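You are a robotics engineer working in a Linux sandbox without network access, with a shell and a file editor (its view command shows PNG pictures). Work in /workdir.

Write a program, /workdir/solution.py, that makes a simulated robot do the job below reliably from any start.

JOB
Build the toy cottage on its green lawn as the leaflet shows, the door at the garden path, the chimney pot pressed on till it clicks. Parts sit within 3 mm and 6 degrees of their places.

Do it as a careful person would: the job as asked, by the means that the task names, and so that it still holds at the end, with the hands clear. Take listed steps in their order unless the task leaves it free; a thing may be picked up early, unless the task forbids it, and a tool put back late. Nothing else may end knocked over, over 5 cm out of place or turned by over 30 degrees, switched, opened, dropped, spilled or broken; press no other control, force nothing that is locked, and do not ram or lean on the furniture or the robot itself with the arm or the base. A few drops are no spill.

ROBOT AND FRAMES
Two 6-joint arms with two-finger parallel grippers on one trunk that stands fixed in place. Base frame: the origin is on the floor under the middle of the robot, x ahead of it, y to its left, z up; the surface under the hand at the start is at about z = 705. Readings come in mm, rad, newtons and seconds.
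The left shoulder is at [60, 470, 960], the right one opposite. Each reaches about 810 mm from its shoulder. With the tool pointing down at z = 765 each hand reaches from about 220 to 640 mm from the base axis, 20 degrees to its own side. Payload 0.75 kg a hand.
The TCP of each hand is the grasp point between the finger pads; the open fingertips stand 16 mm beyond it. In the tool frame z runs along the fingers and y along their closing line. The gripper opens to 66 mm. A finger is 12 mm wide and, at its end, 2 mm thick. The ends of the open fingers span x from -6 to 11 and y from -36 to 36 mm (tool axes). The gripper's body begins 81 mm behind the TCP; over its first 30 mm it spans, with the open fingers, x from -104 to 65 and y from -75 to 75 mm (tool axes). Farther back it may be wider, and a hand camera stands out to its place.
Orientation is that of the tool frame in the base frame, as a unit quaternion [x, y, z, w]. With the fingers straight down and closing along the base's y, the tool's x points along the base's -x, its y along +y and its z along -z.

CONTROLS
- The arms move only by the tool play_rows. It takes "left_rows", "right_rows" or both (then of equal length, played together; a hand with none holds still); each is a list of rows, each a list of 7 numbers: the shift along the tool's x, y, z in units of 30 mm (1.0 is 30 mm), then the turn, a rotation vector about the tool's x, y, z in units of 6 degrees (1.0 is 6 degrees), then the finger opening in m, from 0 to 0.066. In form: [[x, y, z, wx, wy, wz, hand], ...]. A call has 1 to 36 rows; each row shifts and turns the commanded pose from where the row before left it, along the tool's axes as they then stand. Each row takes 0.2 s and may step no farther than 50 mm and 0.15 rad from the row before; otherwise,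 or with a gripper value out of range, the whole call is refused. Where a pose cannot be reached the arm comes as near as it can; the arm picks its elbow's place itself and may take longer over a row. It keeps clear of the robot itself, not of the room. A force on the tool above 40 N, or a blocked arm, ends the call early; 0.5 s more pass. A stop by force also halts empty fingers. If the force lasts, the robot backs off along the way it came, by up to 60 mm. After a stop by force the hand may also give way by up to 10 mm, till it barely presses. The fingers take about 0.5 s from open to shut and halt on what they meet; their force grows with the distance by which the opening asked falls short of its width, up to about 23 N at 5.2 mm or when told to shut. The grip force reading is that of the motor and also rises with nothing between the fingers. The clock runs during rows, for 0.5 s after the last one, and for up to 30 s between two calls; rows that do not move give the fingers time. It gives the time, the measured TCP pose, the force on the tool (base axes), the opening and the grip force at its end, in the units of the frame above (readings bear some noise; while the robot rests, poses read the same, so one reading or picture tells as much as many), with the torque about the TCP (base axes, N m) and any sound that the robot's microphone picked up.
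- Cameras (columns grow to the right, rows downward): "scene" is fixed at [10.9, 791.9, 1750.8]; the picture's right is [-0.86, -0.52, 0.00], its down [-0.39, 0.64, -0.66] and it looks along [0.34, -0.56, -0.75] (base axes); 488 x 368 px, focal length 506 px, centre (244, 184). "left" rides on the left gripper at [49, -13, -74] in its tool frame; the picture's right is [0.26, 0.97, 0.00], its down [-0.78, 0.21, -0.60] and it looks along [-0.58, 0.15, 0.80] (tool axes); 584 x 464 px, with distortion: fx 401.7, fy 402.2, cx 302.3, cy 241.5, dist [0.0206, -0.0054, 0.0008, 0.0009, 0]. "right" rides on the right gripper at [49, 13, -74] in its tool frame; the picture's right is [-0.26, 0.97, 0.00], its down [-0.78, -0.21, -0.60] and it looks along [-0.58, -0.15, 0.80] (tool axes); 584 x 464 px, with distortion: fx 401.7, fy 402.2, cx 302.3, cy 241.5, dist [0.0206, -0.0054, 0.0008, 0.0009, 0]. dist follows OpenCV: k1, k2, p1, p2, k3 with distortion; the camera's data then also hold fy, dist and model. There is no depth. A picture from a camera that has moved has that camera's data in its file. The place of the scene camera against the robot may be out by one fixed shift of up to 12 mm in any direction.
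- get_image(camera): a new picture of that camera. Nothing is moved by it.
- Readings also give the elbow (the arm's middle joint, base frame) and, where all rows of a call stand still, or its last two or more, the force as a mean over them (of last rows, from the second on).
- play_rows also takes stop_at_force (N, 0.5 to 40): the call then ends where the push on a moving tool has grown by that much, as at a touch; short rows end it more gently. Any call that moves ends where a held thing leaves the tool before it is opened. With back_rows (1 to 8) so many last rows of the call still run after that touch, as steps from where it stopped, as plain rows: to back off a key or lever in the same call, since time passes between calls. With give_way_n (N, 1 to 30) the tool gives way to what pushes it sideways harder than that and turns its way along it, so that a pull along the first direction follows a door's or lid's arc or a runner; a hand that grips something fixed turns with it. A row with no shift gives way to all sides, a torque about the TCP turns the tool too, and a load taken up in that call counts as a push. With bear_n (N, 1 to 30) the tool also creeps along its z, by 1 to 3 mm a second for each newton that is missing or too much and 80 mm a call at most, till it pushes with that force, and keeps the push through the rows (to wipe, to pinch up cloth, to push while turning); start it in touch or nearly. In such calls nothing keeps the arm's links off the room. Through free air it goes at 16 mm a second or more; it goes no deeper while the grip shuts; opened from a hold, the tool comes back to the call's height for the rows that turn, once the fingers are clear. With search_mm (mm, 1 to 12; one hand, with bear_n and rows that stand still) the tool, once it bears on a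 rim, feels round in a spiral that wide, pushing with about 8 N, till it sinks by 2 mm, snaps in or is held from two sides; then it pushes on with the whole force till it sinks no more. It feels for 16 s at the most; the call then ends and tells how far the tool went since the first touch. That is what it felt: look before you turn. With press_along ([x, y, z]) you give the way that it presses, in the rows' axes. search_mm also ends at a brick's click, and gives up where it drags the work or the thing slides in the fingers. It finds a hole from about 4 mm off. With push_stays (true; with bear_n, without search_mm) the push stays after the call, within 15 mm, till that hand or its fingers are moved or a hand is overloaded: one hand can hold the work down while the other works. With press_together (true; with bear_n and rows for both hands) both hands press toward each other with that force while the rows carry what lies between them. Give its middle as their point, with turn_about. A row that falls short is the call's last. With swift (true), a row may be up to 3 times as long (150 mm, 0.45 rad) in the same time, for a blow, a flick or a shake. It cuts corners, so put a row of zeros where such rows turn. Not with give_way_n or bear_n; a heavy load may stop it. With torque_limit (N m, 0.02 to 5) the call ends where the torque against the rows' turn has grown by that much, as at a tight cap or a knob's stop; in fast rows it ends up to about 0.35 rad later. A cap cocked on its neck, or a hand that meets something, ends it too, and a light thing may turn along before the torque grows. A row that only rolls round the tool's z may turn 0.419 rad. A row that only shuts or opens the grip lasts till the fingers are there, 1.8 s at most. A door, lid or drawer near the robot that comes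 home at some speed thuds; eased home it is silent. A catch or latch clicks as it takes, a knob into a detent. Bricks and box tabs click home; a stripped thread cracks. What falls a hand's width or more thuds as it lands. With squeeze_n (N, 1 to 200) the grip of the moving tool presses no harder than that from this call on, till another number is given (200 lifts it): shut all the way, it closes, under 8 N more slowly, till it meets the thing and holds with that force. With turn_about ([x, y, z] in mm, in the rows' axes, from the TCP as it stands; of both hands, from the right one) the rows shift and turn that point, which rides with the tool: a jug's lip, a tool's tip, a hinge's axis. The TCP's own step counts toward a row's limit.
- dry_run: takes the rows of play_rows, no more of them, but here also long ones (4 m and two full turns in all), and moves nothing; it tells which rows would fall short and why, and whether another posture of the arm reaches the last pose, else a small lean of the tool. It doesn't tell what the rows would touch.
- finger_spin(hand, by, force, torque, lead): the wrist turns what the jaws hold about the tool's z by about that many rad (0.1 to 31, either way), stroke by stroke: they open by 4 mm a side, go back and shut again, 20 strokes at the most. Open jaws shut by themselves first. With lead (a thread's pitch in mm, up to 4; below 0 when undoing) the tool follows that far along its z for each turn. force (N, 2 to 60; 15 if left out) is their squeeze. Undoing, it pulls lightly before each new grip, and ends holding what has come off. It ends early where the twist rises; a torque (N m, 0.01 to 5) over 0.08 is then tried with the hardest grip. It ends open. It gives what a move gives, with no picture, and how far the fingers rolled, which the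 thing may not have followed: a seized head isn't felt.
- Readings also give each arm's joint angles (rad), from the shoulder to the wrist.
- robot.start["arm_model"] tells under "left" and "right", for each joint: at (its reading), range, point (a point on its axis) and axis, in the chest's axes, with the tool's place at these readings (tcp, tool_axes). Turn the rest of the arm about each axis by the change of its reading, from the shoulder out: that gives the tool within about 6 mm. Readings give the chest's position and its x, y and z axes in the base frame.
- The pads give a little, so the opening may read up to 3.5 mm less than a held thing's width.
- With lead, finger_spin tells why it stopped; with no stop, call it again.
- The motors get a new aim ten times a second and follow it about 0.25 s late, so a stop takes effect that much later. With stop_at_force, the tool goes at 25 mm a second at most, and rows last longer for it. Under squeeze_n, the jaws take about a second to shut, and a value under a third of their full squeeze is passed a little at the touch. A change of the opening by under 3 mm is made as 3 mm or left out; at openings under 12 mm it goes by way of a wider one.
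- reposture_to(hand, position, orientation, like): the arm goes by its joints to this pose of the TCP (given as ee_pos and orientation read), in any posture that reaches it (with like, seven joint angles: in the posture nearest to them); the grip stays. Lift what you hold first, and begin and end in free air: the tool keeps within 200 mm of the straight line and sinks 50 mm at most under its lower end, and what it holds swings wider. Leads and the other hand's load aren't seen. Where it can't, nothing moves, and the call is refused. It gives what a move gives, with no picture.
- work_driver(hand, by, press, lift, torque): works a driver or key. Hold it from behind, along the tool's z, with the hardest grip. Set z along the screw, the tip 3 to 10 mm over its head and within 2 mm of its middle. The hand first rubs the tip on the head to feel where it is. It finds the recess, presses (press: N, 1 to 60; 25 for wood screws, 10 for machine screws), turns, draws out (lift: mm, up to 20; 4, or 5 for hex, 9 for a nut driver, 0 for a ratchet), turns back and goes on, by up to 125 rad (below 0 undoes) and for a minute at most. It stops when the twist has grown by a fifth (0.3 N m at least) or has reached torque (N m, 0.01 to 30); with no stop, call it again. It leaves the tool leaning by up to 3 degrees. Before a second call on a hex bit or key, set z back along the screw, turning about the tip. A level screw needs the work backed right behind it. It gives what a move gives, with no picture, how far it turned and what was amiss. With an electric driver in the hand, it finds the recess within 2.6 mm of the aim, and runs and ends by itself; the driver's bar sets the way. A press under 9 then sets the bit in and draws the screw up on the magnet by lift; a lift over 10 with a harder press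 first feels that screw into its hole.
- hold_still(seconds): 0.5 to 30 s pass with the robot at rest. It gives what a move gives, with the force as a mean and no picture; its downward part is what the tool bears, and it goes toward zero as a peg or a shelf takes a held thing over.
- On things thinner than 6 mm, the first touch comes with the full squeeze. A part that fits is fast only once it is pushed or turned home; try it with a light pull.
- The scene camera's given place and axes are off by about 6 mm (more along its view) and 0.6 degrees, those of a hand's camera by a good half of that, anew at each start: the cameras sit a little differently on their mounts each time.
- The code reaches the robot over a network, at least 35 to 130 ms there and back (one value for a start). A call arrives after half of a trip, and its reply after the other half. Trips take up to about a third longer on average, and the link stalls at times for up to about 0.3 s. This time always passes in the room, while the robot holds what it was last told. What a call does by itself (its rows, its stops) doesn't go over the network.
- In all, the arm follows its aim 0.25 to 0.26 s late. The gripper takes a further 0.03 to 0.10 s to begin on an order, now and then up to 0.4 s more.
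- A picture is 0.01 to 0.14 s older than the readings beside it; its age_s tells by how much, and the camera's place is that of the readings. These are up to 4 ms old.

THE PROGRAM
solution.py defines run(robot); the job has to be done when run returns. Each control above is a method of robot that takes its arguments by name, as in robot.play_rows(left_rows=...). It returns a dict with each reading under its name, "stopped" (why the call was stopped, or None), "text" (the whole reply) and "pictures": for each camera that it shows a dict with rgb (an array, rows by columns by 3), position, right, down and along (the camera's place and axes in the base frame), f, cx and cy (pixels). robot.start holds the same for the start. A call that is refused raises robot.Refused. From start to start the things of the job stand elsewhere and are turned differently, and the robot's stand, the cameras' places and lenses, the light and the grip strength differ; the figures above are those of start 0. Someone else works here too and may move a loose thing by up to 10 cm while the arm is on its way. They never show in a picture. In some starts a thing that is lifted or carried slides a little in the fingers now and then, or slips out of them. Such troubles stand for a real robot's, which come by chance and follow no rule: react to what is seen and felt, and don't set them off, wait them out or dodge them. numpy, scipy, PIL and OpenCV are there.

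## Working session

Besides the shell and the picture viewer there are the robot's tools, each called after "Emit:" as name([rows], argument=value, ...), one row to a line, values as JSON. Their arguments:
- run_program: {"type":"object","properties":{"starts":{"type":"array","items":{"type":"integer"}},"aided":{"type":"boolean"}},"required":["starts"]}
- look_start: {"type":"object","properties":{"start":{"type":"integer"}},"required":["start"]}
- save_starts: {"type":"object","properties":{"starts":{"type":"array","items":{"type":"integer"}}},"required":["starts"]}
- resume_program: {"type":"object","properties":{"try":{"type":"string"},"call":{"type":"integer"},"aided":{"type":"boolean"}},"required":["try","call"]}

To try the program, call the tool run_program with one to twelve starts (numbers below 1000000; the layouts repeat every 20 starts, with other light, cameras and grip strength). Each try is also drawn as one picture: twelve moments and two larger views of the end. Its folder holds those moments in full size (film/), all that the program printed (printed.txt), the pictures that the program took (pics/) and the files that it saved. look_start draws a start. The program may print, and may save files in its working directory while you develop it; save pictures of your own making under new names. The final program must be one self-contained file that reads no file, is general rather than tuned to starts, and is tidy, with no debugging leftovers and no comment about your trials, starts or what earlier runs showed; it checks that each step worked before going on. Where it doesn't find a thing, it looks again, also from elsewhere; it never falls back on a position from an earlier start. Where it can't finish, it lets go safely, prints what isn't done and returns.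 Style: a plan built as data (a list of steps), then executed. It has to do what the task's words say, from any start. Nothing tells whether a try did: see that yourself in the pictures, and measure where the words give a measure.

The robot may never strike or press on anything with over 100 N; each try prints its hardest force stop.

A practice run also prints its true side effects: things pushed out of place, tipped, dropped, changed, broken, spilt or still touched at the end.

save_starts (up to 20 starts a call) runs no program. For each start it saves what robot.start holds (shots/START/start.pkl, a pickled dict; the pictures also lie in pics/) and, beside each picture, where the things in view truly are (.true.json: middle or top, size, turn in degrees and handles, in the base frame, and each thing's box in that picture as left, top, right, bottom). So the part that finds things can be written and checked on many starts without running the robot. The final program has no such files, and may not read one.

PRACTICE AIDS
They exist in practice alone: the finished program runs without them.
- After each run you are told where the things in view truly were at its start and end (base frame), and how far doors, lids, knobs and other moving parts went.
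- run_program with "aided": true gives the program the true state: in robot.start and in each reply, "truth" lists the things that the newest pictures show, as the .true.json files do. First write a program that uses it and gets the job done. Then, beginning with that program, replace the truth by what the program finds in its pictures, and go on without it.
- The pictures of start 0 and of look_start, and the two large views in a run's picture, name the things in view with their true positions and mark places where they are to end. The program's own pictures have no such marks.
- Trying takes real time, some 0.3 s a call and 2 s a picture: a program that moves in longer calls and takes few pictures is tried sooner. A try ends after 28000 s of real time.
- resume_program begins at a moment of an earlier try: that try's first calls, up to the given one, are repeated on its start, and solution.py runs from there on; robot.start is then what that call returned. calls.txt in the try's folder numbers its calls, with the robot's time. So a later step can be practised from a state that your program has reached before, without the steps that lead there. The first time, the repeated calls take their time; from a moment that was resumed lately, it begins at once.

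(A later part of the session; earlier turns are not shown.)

```bash
cd /workdir && cat src/h_job.py
```

```text
# ---------------------------------------------------------------- finding things

class Lost(Trouble):
    """A thing is not where it was believed to be."""

    WORDS = "is not where it was"

    def __init__(self, thing):
        super().__init__(f"the {thing.name} {self.WORDS}")
        self.thing = thing


class PoorHold(Lost):
    """A part has slipped in or from the fingers, or can't get to its seat the way that it is held."""

    WORDS = "is not held as it has to be"


class Scout:
    """Knows the things of the job, and finds and checks them with the hands' cameras."""

    def __init__(self, rig):
        self.rig, self.world = rig, rig.world
        world = rig.world
        self.lawn = Thing(world, "lawn", lawn_shape(), "green", [(shift(z=22), 1)], 0.3)
        self.rack = Thing(world, "rack", rack_shape(), "yellow", [(np.eye(4), 1)], 0.3)
        self.posts = [make_post(world) for _ in POST_SLOTS]
        self.panels = [make_panel(world, *kind) for kind in ((69, "white"), (99, "yellow"), (99, "blue"), (69, "white"))]
        self.roof, self.pot = make_roof(world), make_pot(world)
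        self.parts = [*self.posts, *self.panels, self.roof, self.pot]
        for post, slot in zip(self.posts, POST_SLOTS):
            post.put(self.rack, slot, spreads(0.6, 0.2, 0.4, 1.5))
        for panel, slot in zip(self.panels, PANEL_SLOTS):
            panel.put(self.rack, slot, spreads(0.8, 0.2, 1.5, 0.7))
        self.views = {arm: world.match(arm.picture, arm.camera, arm.fingers) for arm in rig.arms}

    def look(self, *arms, without=()):
        """Matches the things in a new picture of each arm's camera. What doesn't fit is left out."""
        things = [thing for thing in (self.lawn, *self.parts) if thing.known() and thing not in without]
        self.views = {}
        for arm in arms:
            picture, before = self.rig.shoot(arm), self.world.snapshot()
            self.views[arm] = matches = self.world.match(picture, arm.camera, things + arm.fingers, without)
            fitting = [body for body, match in matches.items() if match.count < 8 or match.share > 0.35]
            if len(fitting) < len(matches):
                self.world.restore(before)
                matches.update(self.world.match(picture, arm.camera, fitting, without))

    def confirm(self, thing, play=None, about=np.eye(4)):
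        """Whether, by the last look, the thing may be at its place or else is seen within this play of it."""
        family = thing.family()
        match = overall(self.views.values(), family)
        if match.share < 0.65 and play is not None:
            before = self.world.snapshot()
            for arms in itertools.permutations(self.views):
                thing.loosen(play, about)
                wider = overall([self.world.match(arm.picture, arm.camera, family) for arm in arms], family)
                if wider.share > 0.55 and np.prod(wider) > 1.3 * np.prod(match) + 4:
                    note('moved', thing.name, match, wider)
                    return True
                self.world.restore(before)
        return match.count < (8 if thing in self.parts else 25) or match.share > 0.35

    def allow_for_pushes(self):
        """Work on the cottage shifts the lawn a little, and its parts within their play."""
        self.lawn.loosen(spreads(0.4, 0.0, 0.0, 0.2))
        for part in self.lawn.family()[1:]:
            part.loosen(spreads(0.2, 0.1, 0.4, 0.3))

    def overlook(self, point, distances):
        """Brings a free hand's camera over the point, as near as it may, and gives that arm."""
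        rig, options = self.rig, []
        for arm in [arm for arm in rig.arms if not arm.held]:
            for (rank, distance), lean, roll in itertools.product(enumerate(distances), (0, 15, 30), range(0, 360, 20)):
                away = point - arm.chain.shoulder
                axes = about_z(np.arctan2(away[1], away[0])) @ about_y(np.pi - lean * DEG) @ about_z(roll * DEG)
                options += [(cost + rank + lean / 30 + np.linalg.norm(away) / 200 + 0.1 * np.abs(posture - arm.angles).sum(),
                             arm, posture) for posture, cost
                            in arm.postures(pose(point - distance * axes[:, 2], axes) @ inverse(arm.camera.local))]
        free = (option for option in sorted(options, key=lambda option: option[0])
                if Space(rig, option[1], [rig.other(option[1])], [66]).clearance(option[2]) > 19)
        for _, arm, posture in itertools.islice(free, 3):
            with suppress(NoWay):
                rig.go(arm, [posture], 66)
                return arm
        raise NoWay("no hand gets a view")

    def close_up(self, thing):
        return self.overlook(thing.middle(), 125 + 1.3 * thing.shape.radius + np.array([0, 45, 100, 170]))

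    def spot(self, thing, arm):
        """Searches a new picture for the thing, and puts it where it fits best. Tells whether it has."""
        rig, world, family = self.rig, self.world, thing.family()
        self.look(arm, without=family)
        search, figure = Search(world, arm.picture, arm.camera, family), thing.figure()
        finds = [find for rest, turns in thing.rests
                 for find in search.places(figure, thing.colour, shift(z=TABLE) @ rest, turns,
                                           lambda seed: seed[0] < rig.back)]
        finds = sorted([find for find in finds if find.score > 0.18], key=lambda find: -find.score)
        before, best, tried = world.snapshot(), (1.5, None), []
        for find in [find for find in finds if find.score > 0.65 * finds[0].score]:
            for placed in [find.placed] + thing.look_alikes(find.placed):
                if any(gap(placed, old)[0] < 5 and gap(placed, old)[1] < 0.3 for old in tried):
                    continue
                tried.append(placed)
                thing.put(None, placed, np.zeros(6))
                about = thing.upright()
                thing.loosen(spreads(40, thing.unsure, thing.unsure / 2, 30), about)
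                thing.tie(arm.camera, about, placed @ about, spreads(2 + 0.02 * figure.radius, 100, 50, 5))
                match = overall([world.match(arm.picture, arm.camera, family + arm.fingers)], family)
                note('   spot',thing.name,'%.2f'%find.score,np.round(thing.middle()),np.round(thing.placed()[:3,2],2),int(yaw_of(thing.placed())/DEG),'%.2f/%d'%match)
                afloat = (thing.middle() - apply(placed, thing.shape.middle))[2] / max(thing.unsure, 3)
                best = max(best, (match.count * (match.share - 0.5) - afloat ** 2 / 2, world.snapshot()),
                           key=lambda option: option[0])
                world.restore(before)
        world.restore(best[1] or before)
        return best[1] is not None

    def find(self, thing, hint, within=np.inf):
        """Looks for the thing from high up, first around the hint, and then from close by."""
        hint, before = np.r_[hint[:2], TABLE], (thing.parent, thing.local)
        lookouts = [point for point in box((300, 450), range(-480, 481, 160), (TABLE,))
                    if np.linalg.norm(point - hint) < within]
        for point in [hint] + sorted(lookouts, key=lambda point: np.linalg.norm(point - hint)):
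            with suppress(Trouble):
                if not self.spot(thing, self.overlook(point, (420, 470))):
                    continue
                arm = self.close_up(thing)
                if not self.spot(thing, arm):
                    self.look(arm)
                    if not self.confirm(thing):
                        raise Lost(thing)
                if thing is self.rack:
                    self.rig.back = thing.middle()[0] + 150
                return
            thing.put(*before, spreads(2, 1, 1, 2))
        raise Trouble(f"the {thing.name} is nowhere to be seen")

    def find_again(self, thing):
        """Finds a thing that has moved, either with what it stands on or by itself."""
        hint = thing.middle()
        if thing.parent:
            with suppress(Trouble):
                self.find(thing.root(), thing.root().middle(), 200)
                self.look(*self.views)
                if self.confirm(thing, spreads(3, 2, 3, 6), thing.upright()):
                    return
        self.find(thing, hint)

    def missing(self):
        """The parts of the cottage that neither the last look nor a closer one shows where they were put."""
        def doubtful(part):
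            match = overall(self.views.values(), [part])
            return match.count > 20 and match.share < 0.15

        for part in list(filter(doubtful, self.lawn.family()[1:])):
            note('doubtful', part.name)
            self.look(self.close_up(part))
            if doubtful(part):
                yield part

    def inspect(self):
        """Looks over the finished cottage, and makes sure that all that shows of it is in its place."""
        self.look(self.overlook(self.roof.middle(), (260, 320, 380)))
        for part in self.missing():
            raise Lost(part)


# ---------------------------------------------------------------- the work

class Builder:
    """Takes parts and puts them in their seats, looking before and after each move."""

    ATTEMPTS = 7
    SLIDE = np.array([1.5, 0.05, 2.0, 0.1 * DEG, 2.5 * DEG, 0.1 * DEG])

    def __init__(self, scout):
        self.scout, self.rig, self.world = scout, scout.rig, scout.world
        self.orders = {}

    def approach(self, part, hold, backed, opening):
        """Brings a hand to the part. The function gives the tool's pose at a distance before its goal."""
        rig, arm = self.rig, hold.arm
        rig.go(arm, hold.postures, opening)
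        for distance, loose in ((25, spreads(1.2, 2.0, 1.0, 1.0)), (0, spreads(0.7, 0.8, 0.8, 0.8))):
            self.scout.look(arm)
            if not self.scout.confirm(part, spreads(4, 2, 3, 6), part.upright()):
                raise Lost(part)
            target = backed(part.placed() @ hold.tool, distance)
            rig.glide(arm, target)
            rig.hone(arm, target, np.eye(4), loose, 3)

    def close_on(self, part, hold, backed):
        """Shuts the fingers on the part."""
        arm = hold.arm
        self.approach(part, hold, backed, part.width + 12)
        self.rig.grip(arm, 0)
        note('gripped', arm.opening, tw(to_twist(inverse(part.placed() @ hold.tool) @ arm.placed())))
        if not part.fills(arm.opening):
            raise Lost(part)
        part.put(arm, inverse(hold.tool), np.array([1, 0.3, 1, 0.5 * DEG, 1.5 * DEG, 0.5 * DEG]), hold.tool)
        arm.held = part

    def check_hold(self, arm, *watchers):
        """Sees how the part lies in the fingers now."""
        part = arm.held
        part.loosen(self.SLIDE, inverse(part.local))
        self.scout.look(arm, *watchers)
        self.scout.confirm(part, 5 * self.SLIDE, inverse(part.local))
        if not part.fills(arm.opening):
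            raise PoorHold(part)

    def watch(self, arm):
        """Looks at the held part and the cottage with both cameras."""
        self.check_hold(arm, self.rig.other(arm))
        if not self.scout.confirm(self.scout.lawn, spreads(3, 0.1, 0.05, 2)):
            raise Lost(self.scout.lawn)

    def let_go(self, arm, backed):
        """Opens the fingers and draws them back."""
        part, arm.held = arm.held, None
        self.rig.grip(arm, part.width + 10)
        self.rig.glide(arm, backed(arm.placed(), 45))

    def fetch(self, part, seat):
        """Gets the part into a hand that can put it in the seat, and gives that delivery."""
        rig = self.rig
        if part.parent not in rig.arms:
            hold = Planner(rig, part, seat()).pickup()
            note('pickup', hold.arm.name, '%.1f' % hold.cost, tw(to_twist(hold.tool)))
            self.close_on(part, hold, above)
            part.origin = part.placed()
            rig.glide(hold.arm, above(hold.arm.placed(), LIFT))
            self.back_off(hold.arm)
            self.check_hold(hold.arm)
        for _ in range(3):
            arm, planner = part.parent, Planner(rig, part, seat())
            put = planner.delivery(arm)
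            relay = None if put and put.cost < 2.5 else planner.relay([Hold(0.0, arm, inverse(part.local), None)], 3.0)
            if put and (not relay or put.cost < relay.cost + 1):
                return put
            if not relay:
                break
            note('relay', '%.1f' % relay.cost, tw(to_twist(relay.taker.tool)))
            rig.park(relay.taker.arm)
            rig.go(arm, [relay.meeting])
            self.check_hold(arm)
            self.close_on(part, relay.taker, behind)
            self.let_go(arm, behind)
            self.check_hold(part.parent)
        raise PoorHold(part)

    def post_watch(self, put, base, seat):
        """Sets the free hand where it sees best how the other one brings the part to the seat."""
        rig, arm, watcher, part = self.rig, put.arm, self.rig.other(put.arm), put.arm.held
        space, focus = Space(rig, watcher, openings=[66]), above(seat, part.entry)
        for posture in put.postures:
            space.mind(posture)
        ready = arm.chain.nearest(above(focus, 5) @ inverse(part.local), put.postures[1])
        with arm.imagined(ready):
            known = self.world.insight(arm.picture, arm.camera, [part, base], focus)
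        for distances in ((185, 250), (320, 400)):
            with arm.imagined(ready):
                posture = rig.vantage(space, [part, base], focus, known, distances)
            note('vantage', posture)
            if posture is not None:
                with suppress(NoWay):
                    rig.travel(watcher, posture)
                    rig.grip(watcher, 66)
                    return

    def align(self, arm, target, about, loose):
        """Brings a frame on the held part to where the target function says, as both cameras see it."""
        part = arm.held
        self.rig.glide(arm, above(target(), 8), part.local @ about)
        for attempt in range(5):
            self.watch(arm)
            miss = np.abs(to_twist(inverse(part.placed() @ about) @ target()))
            note('align', attempt, tw(miss))
            if np.linalg.norm(miss[:3]) > 4:
                self.rig.glide(arm, above(target(), 1.5), part.local @ about)
            self.rig.hone(arm, target(), part.local @ about, loose, 4)
            if attempt and (miss < 3 * loose).all():
                return
        raise Trouble(f"the {part.name} can't be lined up")

    def settle(self, arm, target, about, loose, within):
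        """Gets a frame on the held part down to within this height over the target.

        While the part stands on an edge, it is swayed, and now and then lifted, lined up and lowered anew.
        """
        rig, frame = self.rig, arm.held.local @ about
        for count in range(12):
            height = (arm.placed() @ frame - target)[2, 3]
            if height < within:
                return
            if count % 4 < 3:
                rig.nudge(arm, pose(2 * around(count)) @ target, frame, loose)
            else:
                rig.hone(arm, above(target, height + 2.5), frame, loose, 4)
                rig.creep(arm, above(target, height + 1.5), target, frame, loose)
            note('feel', tw(to_twist(inverse(target) @ arm.held.placed() @ about)), arm.force)
        if (arm.placed() @ frame - target)[2, 3] > within:
            raise Trouble(f"the {arm.held.name} is caught")

    def ease(self, arm, stages, about, loose):
        """Leads a frame on the held part through these poses, and makes sure that nothing holds it up."""
        for first, last in zip(stages, stages[1:]):
            self.rig.creep(arm, first, last, arm.held.local @ about, loose)
            note('ease', tw(to_twist(inverse(last) @ arm.held.placed() @ about)), arm.force)
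            self.settle(arm, last, about, loose, 3.0)

    def lower(self, arm, target):
        """Lowers the held part along its guides."""
        for _ in range(2):
            self.rig.glide(arm, target, arm.held.local, 6.0)
            note('lower', tw(to_twist(inverse(target) @ arm.held.placed())), arm.force)
            if (arm.held.placed() - target)[2, 3] < 5.0:
                return
        self.settle(arm, target, np.eye(4), spreads(0.5, 1.2, 0.7, 0.5), 5.0)

    def check_entry(self, arm, seat, height, aside):
        """Makes sure that the held part has gone in: it is no higher over the seat and no farther aside than this."""
        self.scout.allow_for_pushes()
        self.watch(arm)
        miss = to_twist(inverse(seat()) @ arm.held.placed())
        note('entered', tw(miss))
        if miss[2] > height or np.linalg.norm(miss[:2]) > aside:
            raise Trouble(f"the {arm.held.name} has not gone in")

    def plant(self, arm, seat):
        """Lowers a post into its socket in a soft grip, which lets the socket's bevel lead it."""
        entry = arm.held.entry
        self.align(arm, lambda: above(seat(), entry + 3), np.eye(4), spreads(0.6, 1.5, 0.6, 0.7))
        self.rig.grip(arm, 0, 2.5)
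        self.ease(arm, [above(seat(), entry + 2), above(seat(), entry - 7)], np.eye(4), spreads(0.4, 1.2, 0.7, 0.7))
        self.check_entry(arm, seat, entry - 3.5, 6)
        self.lower(arm, above(seat(), -1))

    def slide_in(self, arm, seat):
        """Leads a panel into the grooves, one lower corner before the other, and down."""
        panel = arm.held
        half = panel.shape.high[0]

        def gate():
            tops = apply(inverse(seat()), self.post_tops())
            one, other = (tops[np.linalg.norm(tops[:, :2] - (way * half, 0), axis=1).argmin()] for way in (1, -1))
            return seat() @ shift(*(one + other) / 2) @ spin(z=(one - other)[1] / (one - other)[0])

        def corner(way, inward, height, rise):
            return gate() @ shift(way * (half - inward), 0, height) @ spin(y=way * rise / (2 * half))

        way = max((1, -1), key=lambda way: arm.chain.stretch(
            corner(way, 2, 3, 7) @ shift(-way * half) @ inverse(panel.local)))
        about, loose = shift(way * half), np.array([0.8, 0.4, 1.2, 0.8 * DEG, 0.7 * DEG, 0.4 * DEG])
        self.align(arm, lambda: corner(way, 2, 3, 7), about, 1.3 * loose)
        stages = ((2, 2, 7), (2, -4.5, 7), (-1, -4.5, 7), (-1, -6, 1.5), (0, -10, 0))
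        self.ease(arm, [corner(way, *stage) for stage in stages], about, loose)
        self.check_entry(arm, seat, panel.entry - 6, 5)
        for height in (55, 30, 10, -1):
            self.lower(arm, above(seat(), height))

    def post_tops(self):
        return np.array([apply(post.placed(), (0, 0, POST_HEIGHT)) for post in self.scout.posts])

    def sink(self, arm, seat):
        """Lowers the roof straight onto the posts, however they lean."""
        entry = arm.held.entry

        def over(height):
            tops = apply(inverse(seat()), self.post_tops())[:, :2]
            holes = np.sign(tops) * SOCKET
            yaw = (holes[:, 0] * tops[:, 1] - holes[:, 1] * tops[:, 0]).sum() / (holes ** 2).sum()
            return seat() @ shift(*tops.mean(0), height) @ spin(z=yaw)

        self.align(arm, lambda: over(entry + 3.5), np.eye(4), spreads(0.6, 1.5, 0.6, 0.5))
        self.ease(arm, [over(entry + 2.5), over(entry - 4), seat()], np.eye(4), spreads(0.4, 1.2, 0.6, 0.4))
        self.check_entry(arm, seat, entry - 3.5, 4)

    def cap(self, arm, seat):
        """Sets the pot on the chimney's peg, feeling round for it, and pushes it on as far as the fingers hold it."""
        rig, pot = self.rig, arm.held
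        loose = spreads(0.3, 1.0, 1.2, 8)
        self.align(arm, lambda: above(seat(), pot.entry + 2.5), np.eye(4), 1.3 * loose)
        rig.heard = ""
        self.ease(arm, [above(seat(), pot.entry + 1.5), above(seat(), pot.entry - 5.5)], np.eye(4), loose)
        self.check_entry(arm, seat, pot.entry - 2, 3)
        self.ease(arm, [above(seat(), pot.entry - 5.5), seat()], np.eye(4), loose)
        self.press(arm, 3)

    def press(self, arm, give):
        """Pushes down ever harder, at last with a slight sway, till the pot clicks or the tool has sunk this far."""
        rig, eased, height, push = self.rig, arm.aim, arm.placed()[2, 3], 0.0
        for k in range(24):
            if "snap" in rig.heard or arm.placed()[2, 3] < height - give:
                break
            push += 3 * (arm.force[2] < 27)
            rig.bear(arm, eased, 4 * (arm.force[2] > 20) * around(k) - push * UP)
            note('bear', '%.1f' % (arm.placed()[2, 3] - height), arm.force, rig.heard)
        rig.play(arm, [eased], 1)

    def press_home(self):
        """Presses the pot on with the fingertips, one on each side of its axis, unless it has clicked already."""
        rig, pot = self.rig, self.scout.pot
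        touches = [grasp((0, 0, pot.shape.high[2] + 2), 0, tilt, 0, edge=np.sign(tilt)) for tilt in range(-48, 49, 12)]
        for _ in range(4):
            if "snap" in rig.heard:
                return
            with suppress(Trouble):
                planner = Planner(rig, pot, pot.placed())
                hold = cheapest(planner.roomy(hold) for arm in rig.arms for touch in touches
                                for hold in planner.deliveries(arm, touch))
                if hold:
                    note('touch', hold.arm.name, tw(to_twist(hold.tool)))
                    self.approach(pot, hold, above, 7)
                    self.press(hold.arm, 6)
            for arm in rig.arms:
                self.withdraw(arm)
        if "snap" not in rig.heard:
            raise Trouble("the pot has not clicked")

    def attempt(self, part, base, local, insert):
        """Takes the part from wherever it is, puts it in its seat, which lies so on the base, and checks it."""
        rig, scout = self.rig, self.scout
        put = self.fetch(part, lambda: base.placed() @ local)
        arm, watcher = put.arm, rig.other(put.arm)
        local = local @ put.tool @ part.local
        note('put', arm.name, '%.1f' % put.cost, tw(to_twist(put.tool)))

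        def seat():
            return base.placed() @ local

        rig.go(arm, put.postures)
        self.post_watch(put, base, seat())
        self.watch(arm)
        insert(arm, seat)
        part.put(base, local, spreads(0.6, 2.0, 0.7, 1.2))
        self.let_go(arm, above)
        scout.allow_for_pushes()
        scout.look(watcher, arm)
        if not self.seated(part, local):
            part.loosen(spreads(1, 2, 1.5, 1.5))
            scout.look(scout.close_up(part))
            if not self.seated(part, local):
                raise Lost(part)
        part.tie(base, np.eye(4), seat(), spreads(0.5, 0.2, 0.8, 1.5))

    def seated(self, part, local):
        """Whether the last look shows the part in its seat."""
        seen = self.scout.confirm(part, spreads(3, 8, 4, 4))
        miss = to_twist(inverse(local) @ part.local)
        note('SEATED', part.name, seen, tw(miss), tw(part.doubt(part.parent)))
        return seen and np.linalg.norm(np.r_[miss[:2], max(miss[2], 0)]) < 2.4 and np.linalg.norm(miss[3:5]) < 4 * DEG

    def withdraw(self, arm):
        """Gets a hand clear after trouble: it lifts what it holds, or else opens and backs away."""
        rig, part = self.rig, arm.held
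        if arm.aim is None:
            rig.relax(arm)
        if part:
            rig.grip(arm, 0)
            if arm.opening < 1.0:
                arm.held = None
                part.put(None, NOWHERE @ part.placed(), np.zeros(6))
            else:
                part.loosen(2 * self.SLIDE, inverse(part.local))
        elif arm.asked == 0:
            rig.grip(arm, min(arm.opening + 12, 66))
        self.back_off(arm)

    def back_off(self, arm):
        """Draws the hand straight up or back till it and its load are in free air."""
        rig, space = self.rig, Space(self.rig, arm)
        for _ in range(5):
            if space.clearance(arm.true_angles()) > 10:
                break
            ways = [backed(arm.placed(), 30) for backed in ((above,) if arm.held else (above, behind))]
            rig.glide(arm, max(ways, key=lambda tool: space.clearance(arm.chain.nearest(tool, arm.true_angles()))))

    def fit(self, part, base, seats, insert):
        """Puts the part in the farthest free seat. After trouble it finds what has moved, and tries again."""
        free = [seat for seat in seats if all(gap(seat, other.local)[0] > 10 for other in base.family()[1:])]
        local = max(free, key=lambda seat: np.linalg.norm((base.placed() @ seat)[:3, 3] - part.middle()))
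        self.orders[part], trouble = (base, seats, insert), None
        for _ in range(self.ATTEMPTS):
            try:
                if trouble:
                    self.recover(part, trouble)
                self.attempt(part, base, local, insert)
                break
            except Trouble as new:
                print(f"{part.name}: {new}")
                note('TROUBLE', new)
                trouble = new
        else:
            raise trouble
        for other in self.scout.missing():
            self.scout.find(other, other.middle())
            self.fit(other, *self.orders[other])

    def recover(self, part, trouble):
        """Gets the hands clear, sets down what is poorly held, and finds what is lost."""
        for arm in sorted(self.rig.arms, key=lambda arm: arm.held is not None):
            self.withdraw(arm)
            if arm.held and isinstance(trouble, PoorHold):
                self.put_aside(arm)
        self.scout.allow_for_pushes()
        if isinstance(trouble, Lost) and trouble.thing.root() not in self.rig.arms:
            if part.parent in self.rig.arms:
                self.rig.park(part.parent)
            self.scout.find_again(trouble.thing)
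        if not part.known():
            self.scout.find(part, part.middle())

    def carry_off(self, arm):
        """Carries the held part over the place where it lay, or else over a free spot. Gives the tool's pose there."""
        rig, part = self.rig, arm.held
        still = Space(rig, arm).still
        spots = box(rig.back - np.arange(60, 250, 30), range(-450, 451, 30), (TABLE,))
        spots = sorted(spots, key=lambda spot: np.linalg.norm(spot - part.middle()))
        for placed in [part.origin] + [pose(spot, about_z(yaw * DEG)) @ rest for spot in spots
                                       for rest, _ in part.rests for yaw in range(0, 360, 60)]:
            free = all(shape.distance(part.shape, back @ above(placed, 6), 3) > 2 for shape, back, _ in still)
            put = free and Planner(rig, part, above(placed, 3)).delivery(arm)
            if put:
                with suppress(NoWay):
                    rig.go(arm, put.postures)
                    return placed @ put.tool
        raise Trouble(f"there is no place to set the {part.name} down")

    def put_aside(self, arm):
        """Sets the held part down and lets it go."""
        tool = self.carry_off(arm)
        try:
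            self.rig.glide(arm, above(tool, -1), step=5.0)
        except Trouble:
            self.rig.relax(arm)
        arm.held.hang_on(None)
        self.let_go(arm, above)

    def stand_down(self):
        """Leaves both hands empty and clear of the work."""
        for arm in self.rig.arms:
            with suppress(Trouble):
                self.withdraw(arm)
                if arm.held:
                    self.put_aside(arm)
        for arm in self.rig.arms:
            with suppress(Trouble):
                self.rig.park(arm)


def overall(views, bodies):
    """How well these bodies fit in these pictures, all taken together."""
    matches = [view[body] for view in views for body in bodies if body in view]
    count = sum(match.count for match in matches)
    return Match(sum(map(np.prod, matches)) / max(count, 1e-6), count)


def around(count):
    """Level directions, one for each count, that soon cover the whole circle."""
    return about_z(2.4 * count)[:, 0]


def above(frame, height):
    return shift(z=height) @ frame


def behind(tool, distance):
    return tool @ shift(z=-distance)
```

```bash
cd /workdir && cat src/e_arm.py src/f_rig.py
```

```text
# ---------------------------------------------------------------- the arms

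class Chain:
    """The joints of one arm: waist, shoulder, elbow, forearm roll, wrist pitch and wrist roll."""

    JOINTS = [0, 1, 3, 4, 5, 6]
    THICKNESS = 42.0

    def __init__(self, model, chest):
        self.signs = np.where([1, 0, 0, 1, 0, 1], -np.sign(model["axis"][0][2]), 1)
        points, angles = np.array(model["point"])[self.JOINTS], self.own(model["at"])
        self.limits = np.array(model["range"])[self.JOINTS]
        self.shoulder = points[1] + chest
        upper = about_z(angles[0]) @ (points[2] - points[1])
        self.bend = np.arctan2(upper[0], upper[2]) - angles[1]
        self.upper, self.fore, self.hand = np.linalg.norm([upper, points[4] - points[2], model["tcp"] - points[4]],
                                                          axis=1)

    def own(self, readings):
        """The six joint angles, counted the same way on both arms."""
        return np.array(readings)[self.JOINTS] * self.signs

    def links(self, angles):
        """The tool's pose, and a point on the axis of each joint and that axis."""
        waist = about_z(-angles[0])
        fore = waist @ about_y(angles[1] + angles[2])
        hand = fore @ about_z(-angles[3]) @ about_y(angles[4])
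        elbow = self.shoulder + self.upper * (waist @ about_y(angles[1] + self.bend))[:, 2]
        wrist = elbow + self.fore * fore[:, 2]
        return (pose(wrist + self.hand * hand[:, 2], hand @ about_z(-angles[5])),
                np.array([self.shoulder, self.shoulder, elbow, wrist, wrist, wrist]),
                np.array([-UP, waist[:, 1], waist[:, 1], -fore[:, 2], hand[:, 1], -hand[:, 2]]))

    def tool(self, angles):
        return self.links(angles)[0]

    def beads(self, angles):
        """Points along the upper arm and the forearm."""
        _, points, _ = self.links(angles)
        return np.vstack([np.linspace(points[1], points[2], 4)[2:], np.linspace(points[2], points[3], 7)[1:]])

    def rates(self, angles, frame):
        """The twist of the hand, in this frame, for a turn of each joint."""
        _, points, axes = self.links(angles)
        return adjoint(inverse(frame)) @ np.hstack([np.cross(points, axes), axes]).T

    def stretch(self, tool):
        """By how much the arm could be longer than it has to be for this pose of the tool."""
        return self.upper + self.fore - np.linalg.norm(tool[:3, 3] - self.hand * tool[:3, 2] - self.shoulder)

    def postures(self, tool):
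        """The joint angles for a pose of the tool, with the wrist bent one way and the other."""
        wrist = tool[:3, 3] - self.hand * tool[:3, 2] - self.shoulder
        span = min(np.linalg.norm(wrist), self.upper + self.fore - 1e-6)
        slope, waist = np.arctan2(np.hypot(*wrist[:2]), wrist[2]), -np.arctan2(wrist[1], wrist[0])
        upper, fore = (np.arccos(np.clip((span ** 2 + a ** 2 - b ** 2) / (2 * span * a), -1, 1))
                       for a, b in ((self.upper, self.fore), (self.fore, self.upper)))
        shoulder = slope - upper - self.bend
        rest = (about_z(-waist) @ about_y(slope + fore)).T @ tool[:3, :3]
        return np.array([(waist, shoulder, slope + fore - shoulder, -np.arctan2(way * rest[1, 2], way * rest[0, 2]),
                          way * np.arccos(np.clip(rest[2, 2], -1, 1)), -np.arctan2(way * rest[2, 1], -way * rest[2, 0]))
                         for way in (1, -1)])

    def nearest(self, tool, angles):
        postures = angles + (self.postures(tool) - angles + np.pi) % (2 * np.pi) - np.pi
        return postures[np.abs(postures - angles).sum(1).argmin()]

    def slack(self, angles):
        """The least distance of a joint from its limits."""
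        return min((angles - self.limits[:, 0]).min(), (self.limits[:, 1] - angles).min())

    def awkwardness(self, angles):
        """Grows near a straight elbow, a straight wrist and the joints' limits, and with a twisted forearm."""
        straight = max(0.0, 1 - self.stretch(self.tool(angles)) / 40)
        return (2 * straight ** 2 + 2 * max(0.0, 1 - abs(angles[4]) / 0.6) ** 2
                + 2 * max(0.0, 1 - self.slack(angles) / 0.35) ** 2 + 0.25 * angles[3] ** 2 + 0.3 * (angles[4] < 0))

    def loads(self, angles):
        """About how hard the arm's weight turns each joint, as a share of the most."""
        tool, points, axes = self.links(angles)
        weights = np.array([points[2], points[3], tool[:3, 3] - 110 * tool[:3, 2] - 8 * tool[:3, 0]])
        borne = np.array([[1, 1, 1], [1, 1, 1], [0, 1, 1], [0, 0, 1], [0, 0, 1], [0, 0, 1]])
        levers = (np.cross(weights - points[:, None], -UP) * axes[:, None]).sum(2)
        return (levers * borne).sum(1) / (1, 1500, 700, 90, 90, 90)


class Arm(Body):
    """One arm, as the pose of its tool. Its state is the error of its joint readings.

    That error has a fixed part, a part that grows with the load, and a part that wanders as the joints move.
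    """

    FIXED = np.array([15, 20, 20, 45, 25, 25]) * 1e-3
    LOADED = np.array([0, 12, 12, 12, 12, 0]) * 1e-3
    WANDERING = np.array([2.5, 2.5, 2.5, 4, 4, 4]) * 1e-3
    WANDERING_SPAN = 0.4
    LAG = np.array([[2, -3, 0, 3, 1, 3], [-2, -5, -5, -3, -4, -3]]) * 1e-3
    LAG_LOADED = np.array([[0, -2, 0, -3, -3, 0], [0, -48, -6, -3, -3, 0]]) * 1e-3
    COMPLIANCE = np.array([4.5, 3.5, 2.5, 6, 4, 6]) * 1e-6

    def __init__(self, world, side, start):
        super().__init__(world, side, None, np.zeros(18), np.r_[self.FIXED, self.LOADED, self.WANDERING], palm_shape())
        self.chain = Chain(start["arm_model"][side], np.array(start["chest position"]))
        self.angles = self.chain.own(start[f"{side}_joint angles"])
        self.opening, self.squeeze, self.force = 0.0, 0.0, np.zeros(3)
        self.tints = []
        self.picture = self.develop(start["pictures"][side])
        self.mounts = [inverse(self.reported(start)) @ self.picture.given]
        self.camera = Body(world, "camera", self, self.mounts[0], np.r_[2.5, 2.5, 3.5, np.full(3, 0.4 * DEG)])
        self.fingers = [Body(world, "finger", self, np.eye(4), spreads(0.1, 0.1, 0.05, 0.05), finger_shape(way))
                        for way in (1, -1)]
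        self.read(start)
        self.aim, self.asked = self.angles, 66.0
        self.learnt, self.drift = np.zeros((2, 6)), np.zeros(6)
        self.held = None

    def develop(self, data):
        """Makes a picture ready. The first few ones tell the camera's colour cast and brightness."""
        picture = Picture(data)
        tint = picture.wood_tint() if len(self.tints) < 5 else None
        if tint is not None:
            self.tints.append(tint)
        if self.tints:
            picture.tint = np.median(self.tints, 0)
        return picture

    def reported(self, reply):
        return pose(reply[f"{self.name}_ee_pos"], Rotation.from_quat(reply[f"{self.name}_orientation"]).as_matrix())

    def read(self, reply):
        angles = self.chain.own(reply[f"{self.name}_joint angles"])
        tool = self.chain.tool(angles)
        weights = 1 / np.repeat([0.12, 1.1e-3], 3)
        rates = self.chain.rates(angles, tool) * weights[:, None]
        miss = to_twist(inverse(tool) @ self.reported(reply)) * weights
        self.note(angles + np.linalg.solve(rates.T @ rates + np.eye(6) / 0.6e-3 ** 2, rates.T @ miss))
        opening = reply[f"{self.name}_opening"]
        for way, finger in zip((1, -1), self.fingers):
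            finger.local = shift(y=way * (opening - self.opening) / 2) @ finger.local
        self.opening, self.squeeze = opening, reply[f"{self.name}_gripper_force"]
        self.force = np.array(reply[f"{self.name}_ft_force"])

    def expose(self, data):
        """Takes in a new picture, whose camera place tells where the joints have crept since the last reading."""
        self.picture = self.develop(data)
        self.mounts.append(inverse(self.chain.tool(self.angles)) @ self.picture.given)
        first = self.mounts[0]
        mount = first @ from_twist(np.median([to_twist(inverse(first) @ mount) for mount in self.mounts[-15:]], 0))
        self.note(self.chain.nearest(self.picture.given @ inverse(mount), self.angles))

    def note(self, angles):
        """Takes in a new reading of the joints."""
        kept = np.exp(-np.linalg.norm(angles - self.angles) / self.WANDERING_SPAN)
        slot = slice(self.slot.start + 12, self.slot.stop)
        self.world.covariance[slot] *= kept
        self.world.covariance[:, slot] *= kept
        self.world.covariance[slot, slot] += np.diag((1 - kept ** 2) * self.WANDERING ** 2)
        self.local = self.local * np.repeat([1, 1, kept], 6)
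        self.angles, self.load = angles, self.chain.loads(angles)

    def pieces(self, *openings):
        """The shapes of the hand at these openings, each with its pose on the tool and the room that it wants."""
        return [(self.shape, np.eye(4), 4.0)] + [(finger.shape, shift(y=way * opening / 2), 0.0) for opening in openings
                                                 for way, finger in zip((1, -1), self.fingers)]

    def true_angles(self):
        return self.angles + self.local[:6] + self.local[6:12] * self.load + self.local[12:]

    def error_at(self, angles):
        """What the true angles will exceed the readings by, in about this posture."""
        kept = np.exp(-np.linalg.norm(angles - self.true_angles()) / self.WANDERING_SPAN)
        return self.local[:6] + self.local[6:12] * self.chain.loads(angles) + kept * self.local[12:]

    @contextmanager
    def imagined(self, posture):
        """Has the arm stand in this posture, in thought."""
        angles = self.angles
        self.angles = angles + posture - self.true_angles()
        try:
            yield
        finally:
            self.angles = angles

    def postures(self, tool, care=1.0):
        """The postures that give this pose of the tool and leave the joints room, each with its awkwardness."""
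        if self.chain.stretch(tool) < 8 * care:
            return []
        return [(posture, self.chain.awkwardness(posture)) for posture in self.chain.postures(tool)
                if self.chain.slack(posture) > 0.1 * care and abs(posture[4]) > 0.25 * care]

    def lags(self, angles):
        """How far the command has to lie beyond a joint to move it forward, and to move it back."""
        return self.LAG + self.LAG_LOADED * self.chain.loads(angles) + self.learnt + self.drift

    def learn(self, before):
        """Corrects the lags by how far the joints stayed behind their command on their way from these angles."""
        forward, back = surplus = np.clip(self.aim - self.angles - self.lags(self.angles), -0.01, 0.01)
        went_forward = (self.angles - before > 1.5e-3) | (forward > 0)
        went_back = ((self.angles - before < -1.5e-3) | (back < 0)) & ~went_forward
        surplus = surplus * (went_forward, went_back)
        self.learnt += 0.1 * surplus
        self.drift += 0.35 * surplus.sum(0)

    def placed(self):
        return self.chain.tool(self.true_angles())

    def response(self):
        twists = self.chain.rates(self.true_angles(), np.eye(4))
        result = np.zeros((6, len(self.world.covariance)))
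        result[:, self.slot] = np.hstack([twists, twists * self.load, twists])
        return result

    def correct(self, error):
        self.local = self.local + error


# ---------------------------------------------------------------- room to move

class Space:
    """The room that one arm has while everything else stands still."""

    ENOUGH, APART = 30.0, 22.0

    def __init__(self, rig, arm, without=(), openings=()):
        self.rig, self.arm, self.other = rig, arm, rig.other(arm)
        self.moving = arm.pieces(*(openings or [arm.opening]))
        if arm.held and arm.held not in without:
            self.moving.append((arm.held.shape, arm.held.local, 0.0))
        self.still = [(body.shape, inverse(body.placed()), 0.0) for body in rig.world.bodies
                      if body.shape and body.root() not in rig.arms and body not in without]
        self.without, self.theirs, self.their_links = without, [], np.zeros((0, 3))
        if self.other not in without:
            self.mind(self.other.true_angles())

    def mind(self, angles):
        """Keeps clear of the other arm in this posture, too."""
        back = self.other.placed() @ inverse(self.other.chain.tool(angles))
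        self.theirs += [(body.shape, inverse(body.placed()) @ back, self.APART) for body in self.rig.world.bodies
                        if body.shape and body.root() is self.other and body not in self.without]
        self.their_links = np.vstack([self.their_links, self.other.chain.beads(angles)])

    def clearance(self, angles):
        """The least distance, beyond what is wanted in any case, from the arm in this posture to anything."""
        tool, links = self.arm.chain.tool(angles), self.arm.chain.beads(angles)
        least = min(self.ENOUGH, self.rig.bounds(links[2:]).min() - Chain.THICKNESS)
        for shape, back, spare in self.still + self.theirs:
            least = min(least, shape.distances(apply(back, links)).min() - Chain.THICKNESS - spare)
        if len(self.their_links):
            apart = np.linalg.norm(links[:, None] - self.their_links, axis=2).min()
            least = min(least, apart - 2 * Chain.THICKNESS - self.APART)
        for shape, local, own_spare in self.moving:
            placed = tool @ local
            least = min(least, self.rig.bounds(apply(placed, shape.points)).min() - 4.5 * own_spare)
            if len(self.their_links):
                least = min(least, shape.distances(apply(inverse(placed), self.their_links)).min() - Chain.THICKNESS - self.APART)
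            for other, back, spare in self.still + self.theirs:
                if least > -1:
                    spare += own_spare
                    least = other.distance(shape, back @ placed, least + spare) - spare
        return least

    def passable(self, first, last, margins):
        """Whether the joints can go evenly from one posture to the other, with the margins at its ends."""
        count = int(np.abs(last - first) @ (650, 650, 500, 300, 300, 120) / 30) + 2
        shares = np.arange(1, count) / count
        for share in shares[np.argsort(np.abs(shares - 0.5) % 0.25)]:
            needed = min(18.0, margins[0] + 6 * share * count - 6, margins[1] + 6 * (1 - share) * count - 6)
            if self.clearance(first + share * (last - first)) < needed:
                return False
        return True

    def route(self, first, last):
        """Postures by which the arm gets from the first to the last one."""
        chain = self.arm.chain
        ends = [(posture, self.clearance(posture)) for posture in (first, last)]
        if self.passable(first, last, (ends[0][1], ends[1][1])):
            return [last]
        trees = [[(posture, margin, [posture])] for posture, margin in ends]
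        for attempt in range(300):
            near, far = trees[attempt % 2], trees[1 - attempt % 2]
            start, margin, path = near[self.rig.world.random.integers(len(near))]
            tool = chain.tool(start)
            if attempt < 6:
                tool[:3, 3] += (40 + 25 * attempt) * (UP - 0.2 * unit(tool[:3, 3] - chain.shoulder))
                between = chain.nearest(tool, start)
            else:
                between = start + self.rig.world.random.random() * (far[0][0] - start) * self.rig.world.random.random(6)
                between += self.rig.world.random.normal((0, -0.15, -0.05, 0, 0, 0), (0.15, 0.2, 0.2, 0.3, 0.3, 0.3))
            if chain.slack(between) < 0.05 or self.clearance(between) < 18 \
                    or not self.passable(start, between, (margin, 18)):
                continue
            near.append((between, 18, path + [between]))
            for end, end_margin, rest in far[:1] + far[1:][-3:]:
                if self.passable(between, end, (18, end_margin)):
                    whole = path + [between] + rest[::-1]
                    return (whole[::-1] if attempt % 2 else whole)[1:]
        raise NoWay(f"the {self.arm.name} arm finds no free way")


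# ---------------------------------------------------------------- moving and looking

class Rig:
    """The robot: moves its arms against their friction, and keeps the world up to date."""

    def __init__(self, robot):
        self.robot, self.world = robot, World()
        self.left, self.right = self.arms = [Arm(self.world, side, robot.start) for side in ("left", "right")]
        self.back = 520.0
        self.heard = ""

    def other(self, arm):
        return self.right if arm is self.left else self.left

    def bounds(self, points):
        """How far points keep from the table, the robot's trunk and whatever stands behind the kit."""
        x, y, z = points.T
        behind = np.maximum(0.92 * (self.back - x) + 0.38 * (z - TABLE), z - TABLE - 290)
        return np.minimum.reduce([z - TABLE, behind, np.maximum(x - 125, z - 1010)])

    def call(self, arm, control, **arguments):
        """Uses a control that moves this arm."""
        try:
            reply = getattr(self.robot, control)(**arguments)
        except self.robot.Refused as refusal:
            raise NoWay(f"the {arm.name} arm was refused a move: {refusal}") from None
        for each in self.arms:
            each.read(reply)
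        self.heard += str(reply.get("heard") or "")
        if reply["stopped"]:
            arm.aim = None
            raise Trouble(f"the {arm.name} arm was stopped: {reply['stopped']}")

    def play(self, arm, aims, still, **options):
        """Sends the arm's command through these joint angles."""
        tools = [arm.chain.tool(aim) for aim in [arm.aim, *aims]]
        rows = []
        for first, last in zip(tools, tools[1:]):
            far, angle = gap(first, last)
            count = int(max(far / 45, angle / 0.14)) + 1
            stages = [blend(first, last, k / count) for k in range(count + 1)]
            rows += [to_twist(inverse(a) @ b) / np.repeat([30, 6 * DEG], 3) for a, b in zip(stages, stages[1:])]
        rows = [[*map(float, row), arm.asked / 1000] for row in rows + [np.zeros(6)] * still]
        arm.aim = aims[-1] if aims else arm.aim
        for first in range(0, len(rows), 36):
            self.call(arm, "play_rows", **{f"{arm.name}_rows": rows[first:first + 36]}, **options)

    def grip(self, arm, opening, newtons=200):
        arm.asked = float(opening)
        self.play(arm, [], 3, squeeze_n=newtons)

    def steer(self, arm, goals):
        """Leads the joints through these readings, making up for the lag that friction gives them."""
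        start = last = arm.angles
        lag, aims = arm.aim - arm.angles, []
        arm.drift *= np.exp(-np.abs(goals[-1] - start).max() / 0.05)
        for goal in goals:
            moving = np.abs(goal - last) > 3e-4
            needed = np.where(moving, np.where(goal > last, *arm.lags(goal)), lag)
            if np.abs(needed - lag).max() > 0.012:
                aims.append(last + needed)
            lag, last = needed, np.where(moving, goal, last)
            aims.append(last + lag)
        self.play(arm, aims, 1)
        arm.learn(start)

    def bear(self, arm, aim, force):
        """Has the tool push with about this force more than it does with that command."""
        levers = arm.chain.rates(arm.true_angles(), pose(arm.placed()[:3, 3]))[:3]
        self.play(arm, [aim + force @ levers * arm.COMPLIANCE], 2)

    def go(self, arm, postures, opening=None):
        """Travels to the first posture, once the other hand, if it is empty, is out of the way of them all."""
        other, opening = self.other(arm), arm.asked if opening is None else opening
        if opening < arm.asked:
            self.grip(arm, opening)
        with_it, without_it = Space(self, arm), Space(self, arm, [other])
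        if not other.held and any(with_it.clearance(posture) < min(without_it.clearance(posture), 10) - 0.1
                                  for posture in postures):
            self.park(other)
        try:
            self.travel(arm, postures[0])
        except NoWay:
            if other.held:
                raise
            self.park(other)
            self.travel(arm, postures[0])
        if opening > arm.asked:
            self.grip(arm, opening)

    def park(self, arm):
        side = np.sign(arm.chain.shoulder[1])
        posture, _ = min(arm.postures(shift(340, 400 * side, 1010) @ DOWNWARD), key=lambda option: option[1])
        if np.abs(posture - arm.true_angles()).max() > 0.15:
            self.travel(arm, posture)

    def travel(self, arm, posture):
        """Takes the arm to a posture through free air."""
        for stage in Space(self, arm).route(arm.true_angles(), posture):
            self.swing(arm, stage)

    def swing(self, arm, posture, splits=2):
        """Moves the joints evenly to a posture. If the robot refuses that, it goes in halves, and at last by rows."""
        arm.drift[:] = 0
        reading = posture - arm.error_at(posture)
        try:
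            self.command(arm, reading + np.where(reading > arm.angles, *arm.lags(reading)))
        except NoWay:
            if splits:
                for stage in ((arm.true_angles() + posture) / 2, posture):
                    self.swing(arm, stage, splits - 1)
            else:
                note('by rows', arm.angles, reading)
                self.steer(arm, list(np.linspace(arm.angles, reading, int(np.abs(reading - arm.angles).max() / 0.05) + 2)[1:]))
                note('by rows, missed', arm.angles - reading)
                if np.abs(arm.angles - reading).max() > 0.1:
                    arm.aim = None
                    raise NoWay(f"the {arm.name} arm can't get there") from None

    def command(self, arm, aim):
        """Sets the arm's command to these joint angles, whatever it was."""
        tool, like = arm.chain.tool(aim), np.zeros(7)
        like[Chain.JOINTS] = aim * arm.chain.signs
        self.call(arm, "reposture_to", hand=arm.name, position=tool[:3, 3].tolist(), like=like.tolist(),
                  orientation=Rotation.from_matrix(tool[:3, :3]).as_quat().tolist())
        arm.aim = aim

    def relax(self, arm):
        """Takes all push out of the command of an arm that was stopped or is caught."""
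        arm.drift[:], arm.aim = 0, arm.angles
        with suppress(NoWay):
            self.command(arm, arm.angles + arm.lags(arm.angles).mean(0))

    def glide(self, arm, target, about=np.eye(4), step=8.0):
        """Moves a frame on the tool straight to the target."""
        posture = arm.true_angles()
        start = arm.chain.tool(posture) @ about
        far, angle = gap(start, target)
        count = int(max(far, 150 * angle) / step) + 1
        goals = []
        for k in range(1, count + 1):
            posture = arm.chain.nearest(blend(start, target, k / count) @ inverse(about), posture)
            goals.append(posture - arm.error_at(posture))
        self.steer(arm, goals)

    def nudge(self, arm, target, about, loose):
        """One small move toward the target. The wrist, which moves by jerks, is used only where it is needed."""
        frame = arm.placed() @ about
        rates = arm.chain.rates(arm.true_angles(), frame) / loose[:, None]
        miss = to_twist(inverse(frame) @ target) / loose
        used = np.ones(6, bool)
        for _ in range(3):
            change = np.zeros(6)
            change[used] = np.linalg.solve(rates[:, used].T @ rates[:, used] + np.eye(used.sum()) / 0.04 ** 2,
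                                           rates[:, used].T @ miss)
            used &= np.abs(change) > np.array([0.4, 0.6, 0.9, 4, 3.5, 5]) * 1e-3
        self.steer(arm, [arm.angles + change * used])

    def hone(self, arm, target, about, loose, tries=6):
        """Nudges till a frame on the tool is at the target, within these bounds along its own axes."""
        for attempt in range(tries + 1):
            if (np.abs(to_twist(inverse(arm.placed() @ about) @ target)) < loose).all():
                return True
            if attempt < tries:
                self.nudge(arm, target, about, loose)
        return False

    def creep(self, arm, first, last, about, loose):
        """Leads a frame on the tool from one pose to another in short moves, each of which corrects the one before."""
        far, angle = gap(first, last)
        count = int(max(far, 100 * angle) / 2.3) + 1
        for k in range(1, count + 1):
            self.nudge(arm, blend(first, last, k / count), about, loose)

    def shoot(self, arm):
        arm.expose(self.robot.get_image(camera=arm.name)["pictures"][arm.name])
        return arm.picture

    def vantage(self, space, bodies, focus, known, distances):
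        """The free posture from which the camera adds most to what is known of the bodies at the focus, or None."""
        arm, options, loose = space.arm, [], spreads(0.4, 1.2, 0.5, 0.6)
        to_tool = spin(x=-0.06) @ inverse(arm.camera.local)
        for azimuth, tilt, roll, distance in itertools.product(range(0, 360, 24), (15, 32, 46, 57, 67), range(0, 360, 36),
                                                               distances):
            axes = about_z(azimuth * DEG) @ about_y(np.pi - tilt * DEG) @ about_z(roll * DEG)
            tool = pose(focus[:3, 3] - distance * axes[:, 2], axes) @ to_tool
            options += [(cost + 0.15 * np.abs(posture - arm.angles).sum(), (azimuth, tilt, distance), posture)
                        for posture, cost in arm.postures(tool)]
        best, tried = (np.inf, None), set()
        for cost, place, posture in sorted(options, key=lambda option: option[0]):
            if cost > best[0] or len(tried) > 60:
                break
            if place not in tried and space.clearance(posture) >= 19:
                tried.add(place)
                with arm.imagined(posture):
                    information = known + self.world.insight(arm.picture, arm.camera, bodies, focus)
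                left = np.linalg.inv(information * np.outer(loose, loose) + np.eye(6) / 25)
                best = min(best, (cost + 1.5 * np.log(1 + 3 * np.einsum("kii", left).sum()), posture),
                           key=lambda option: option[0])
        return best[1]
```

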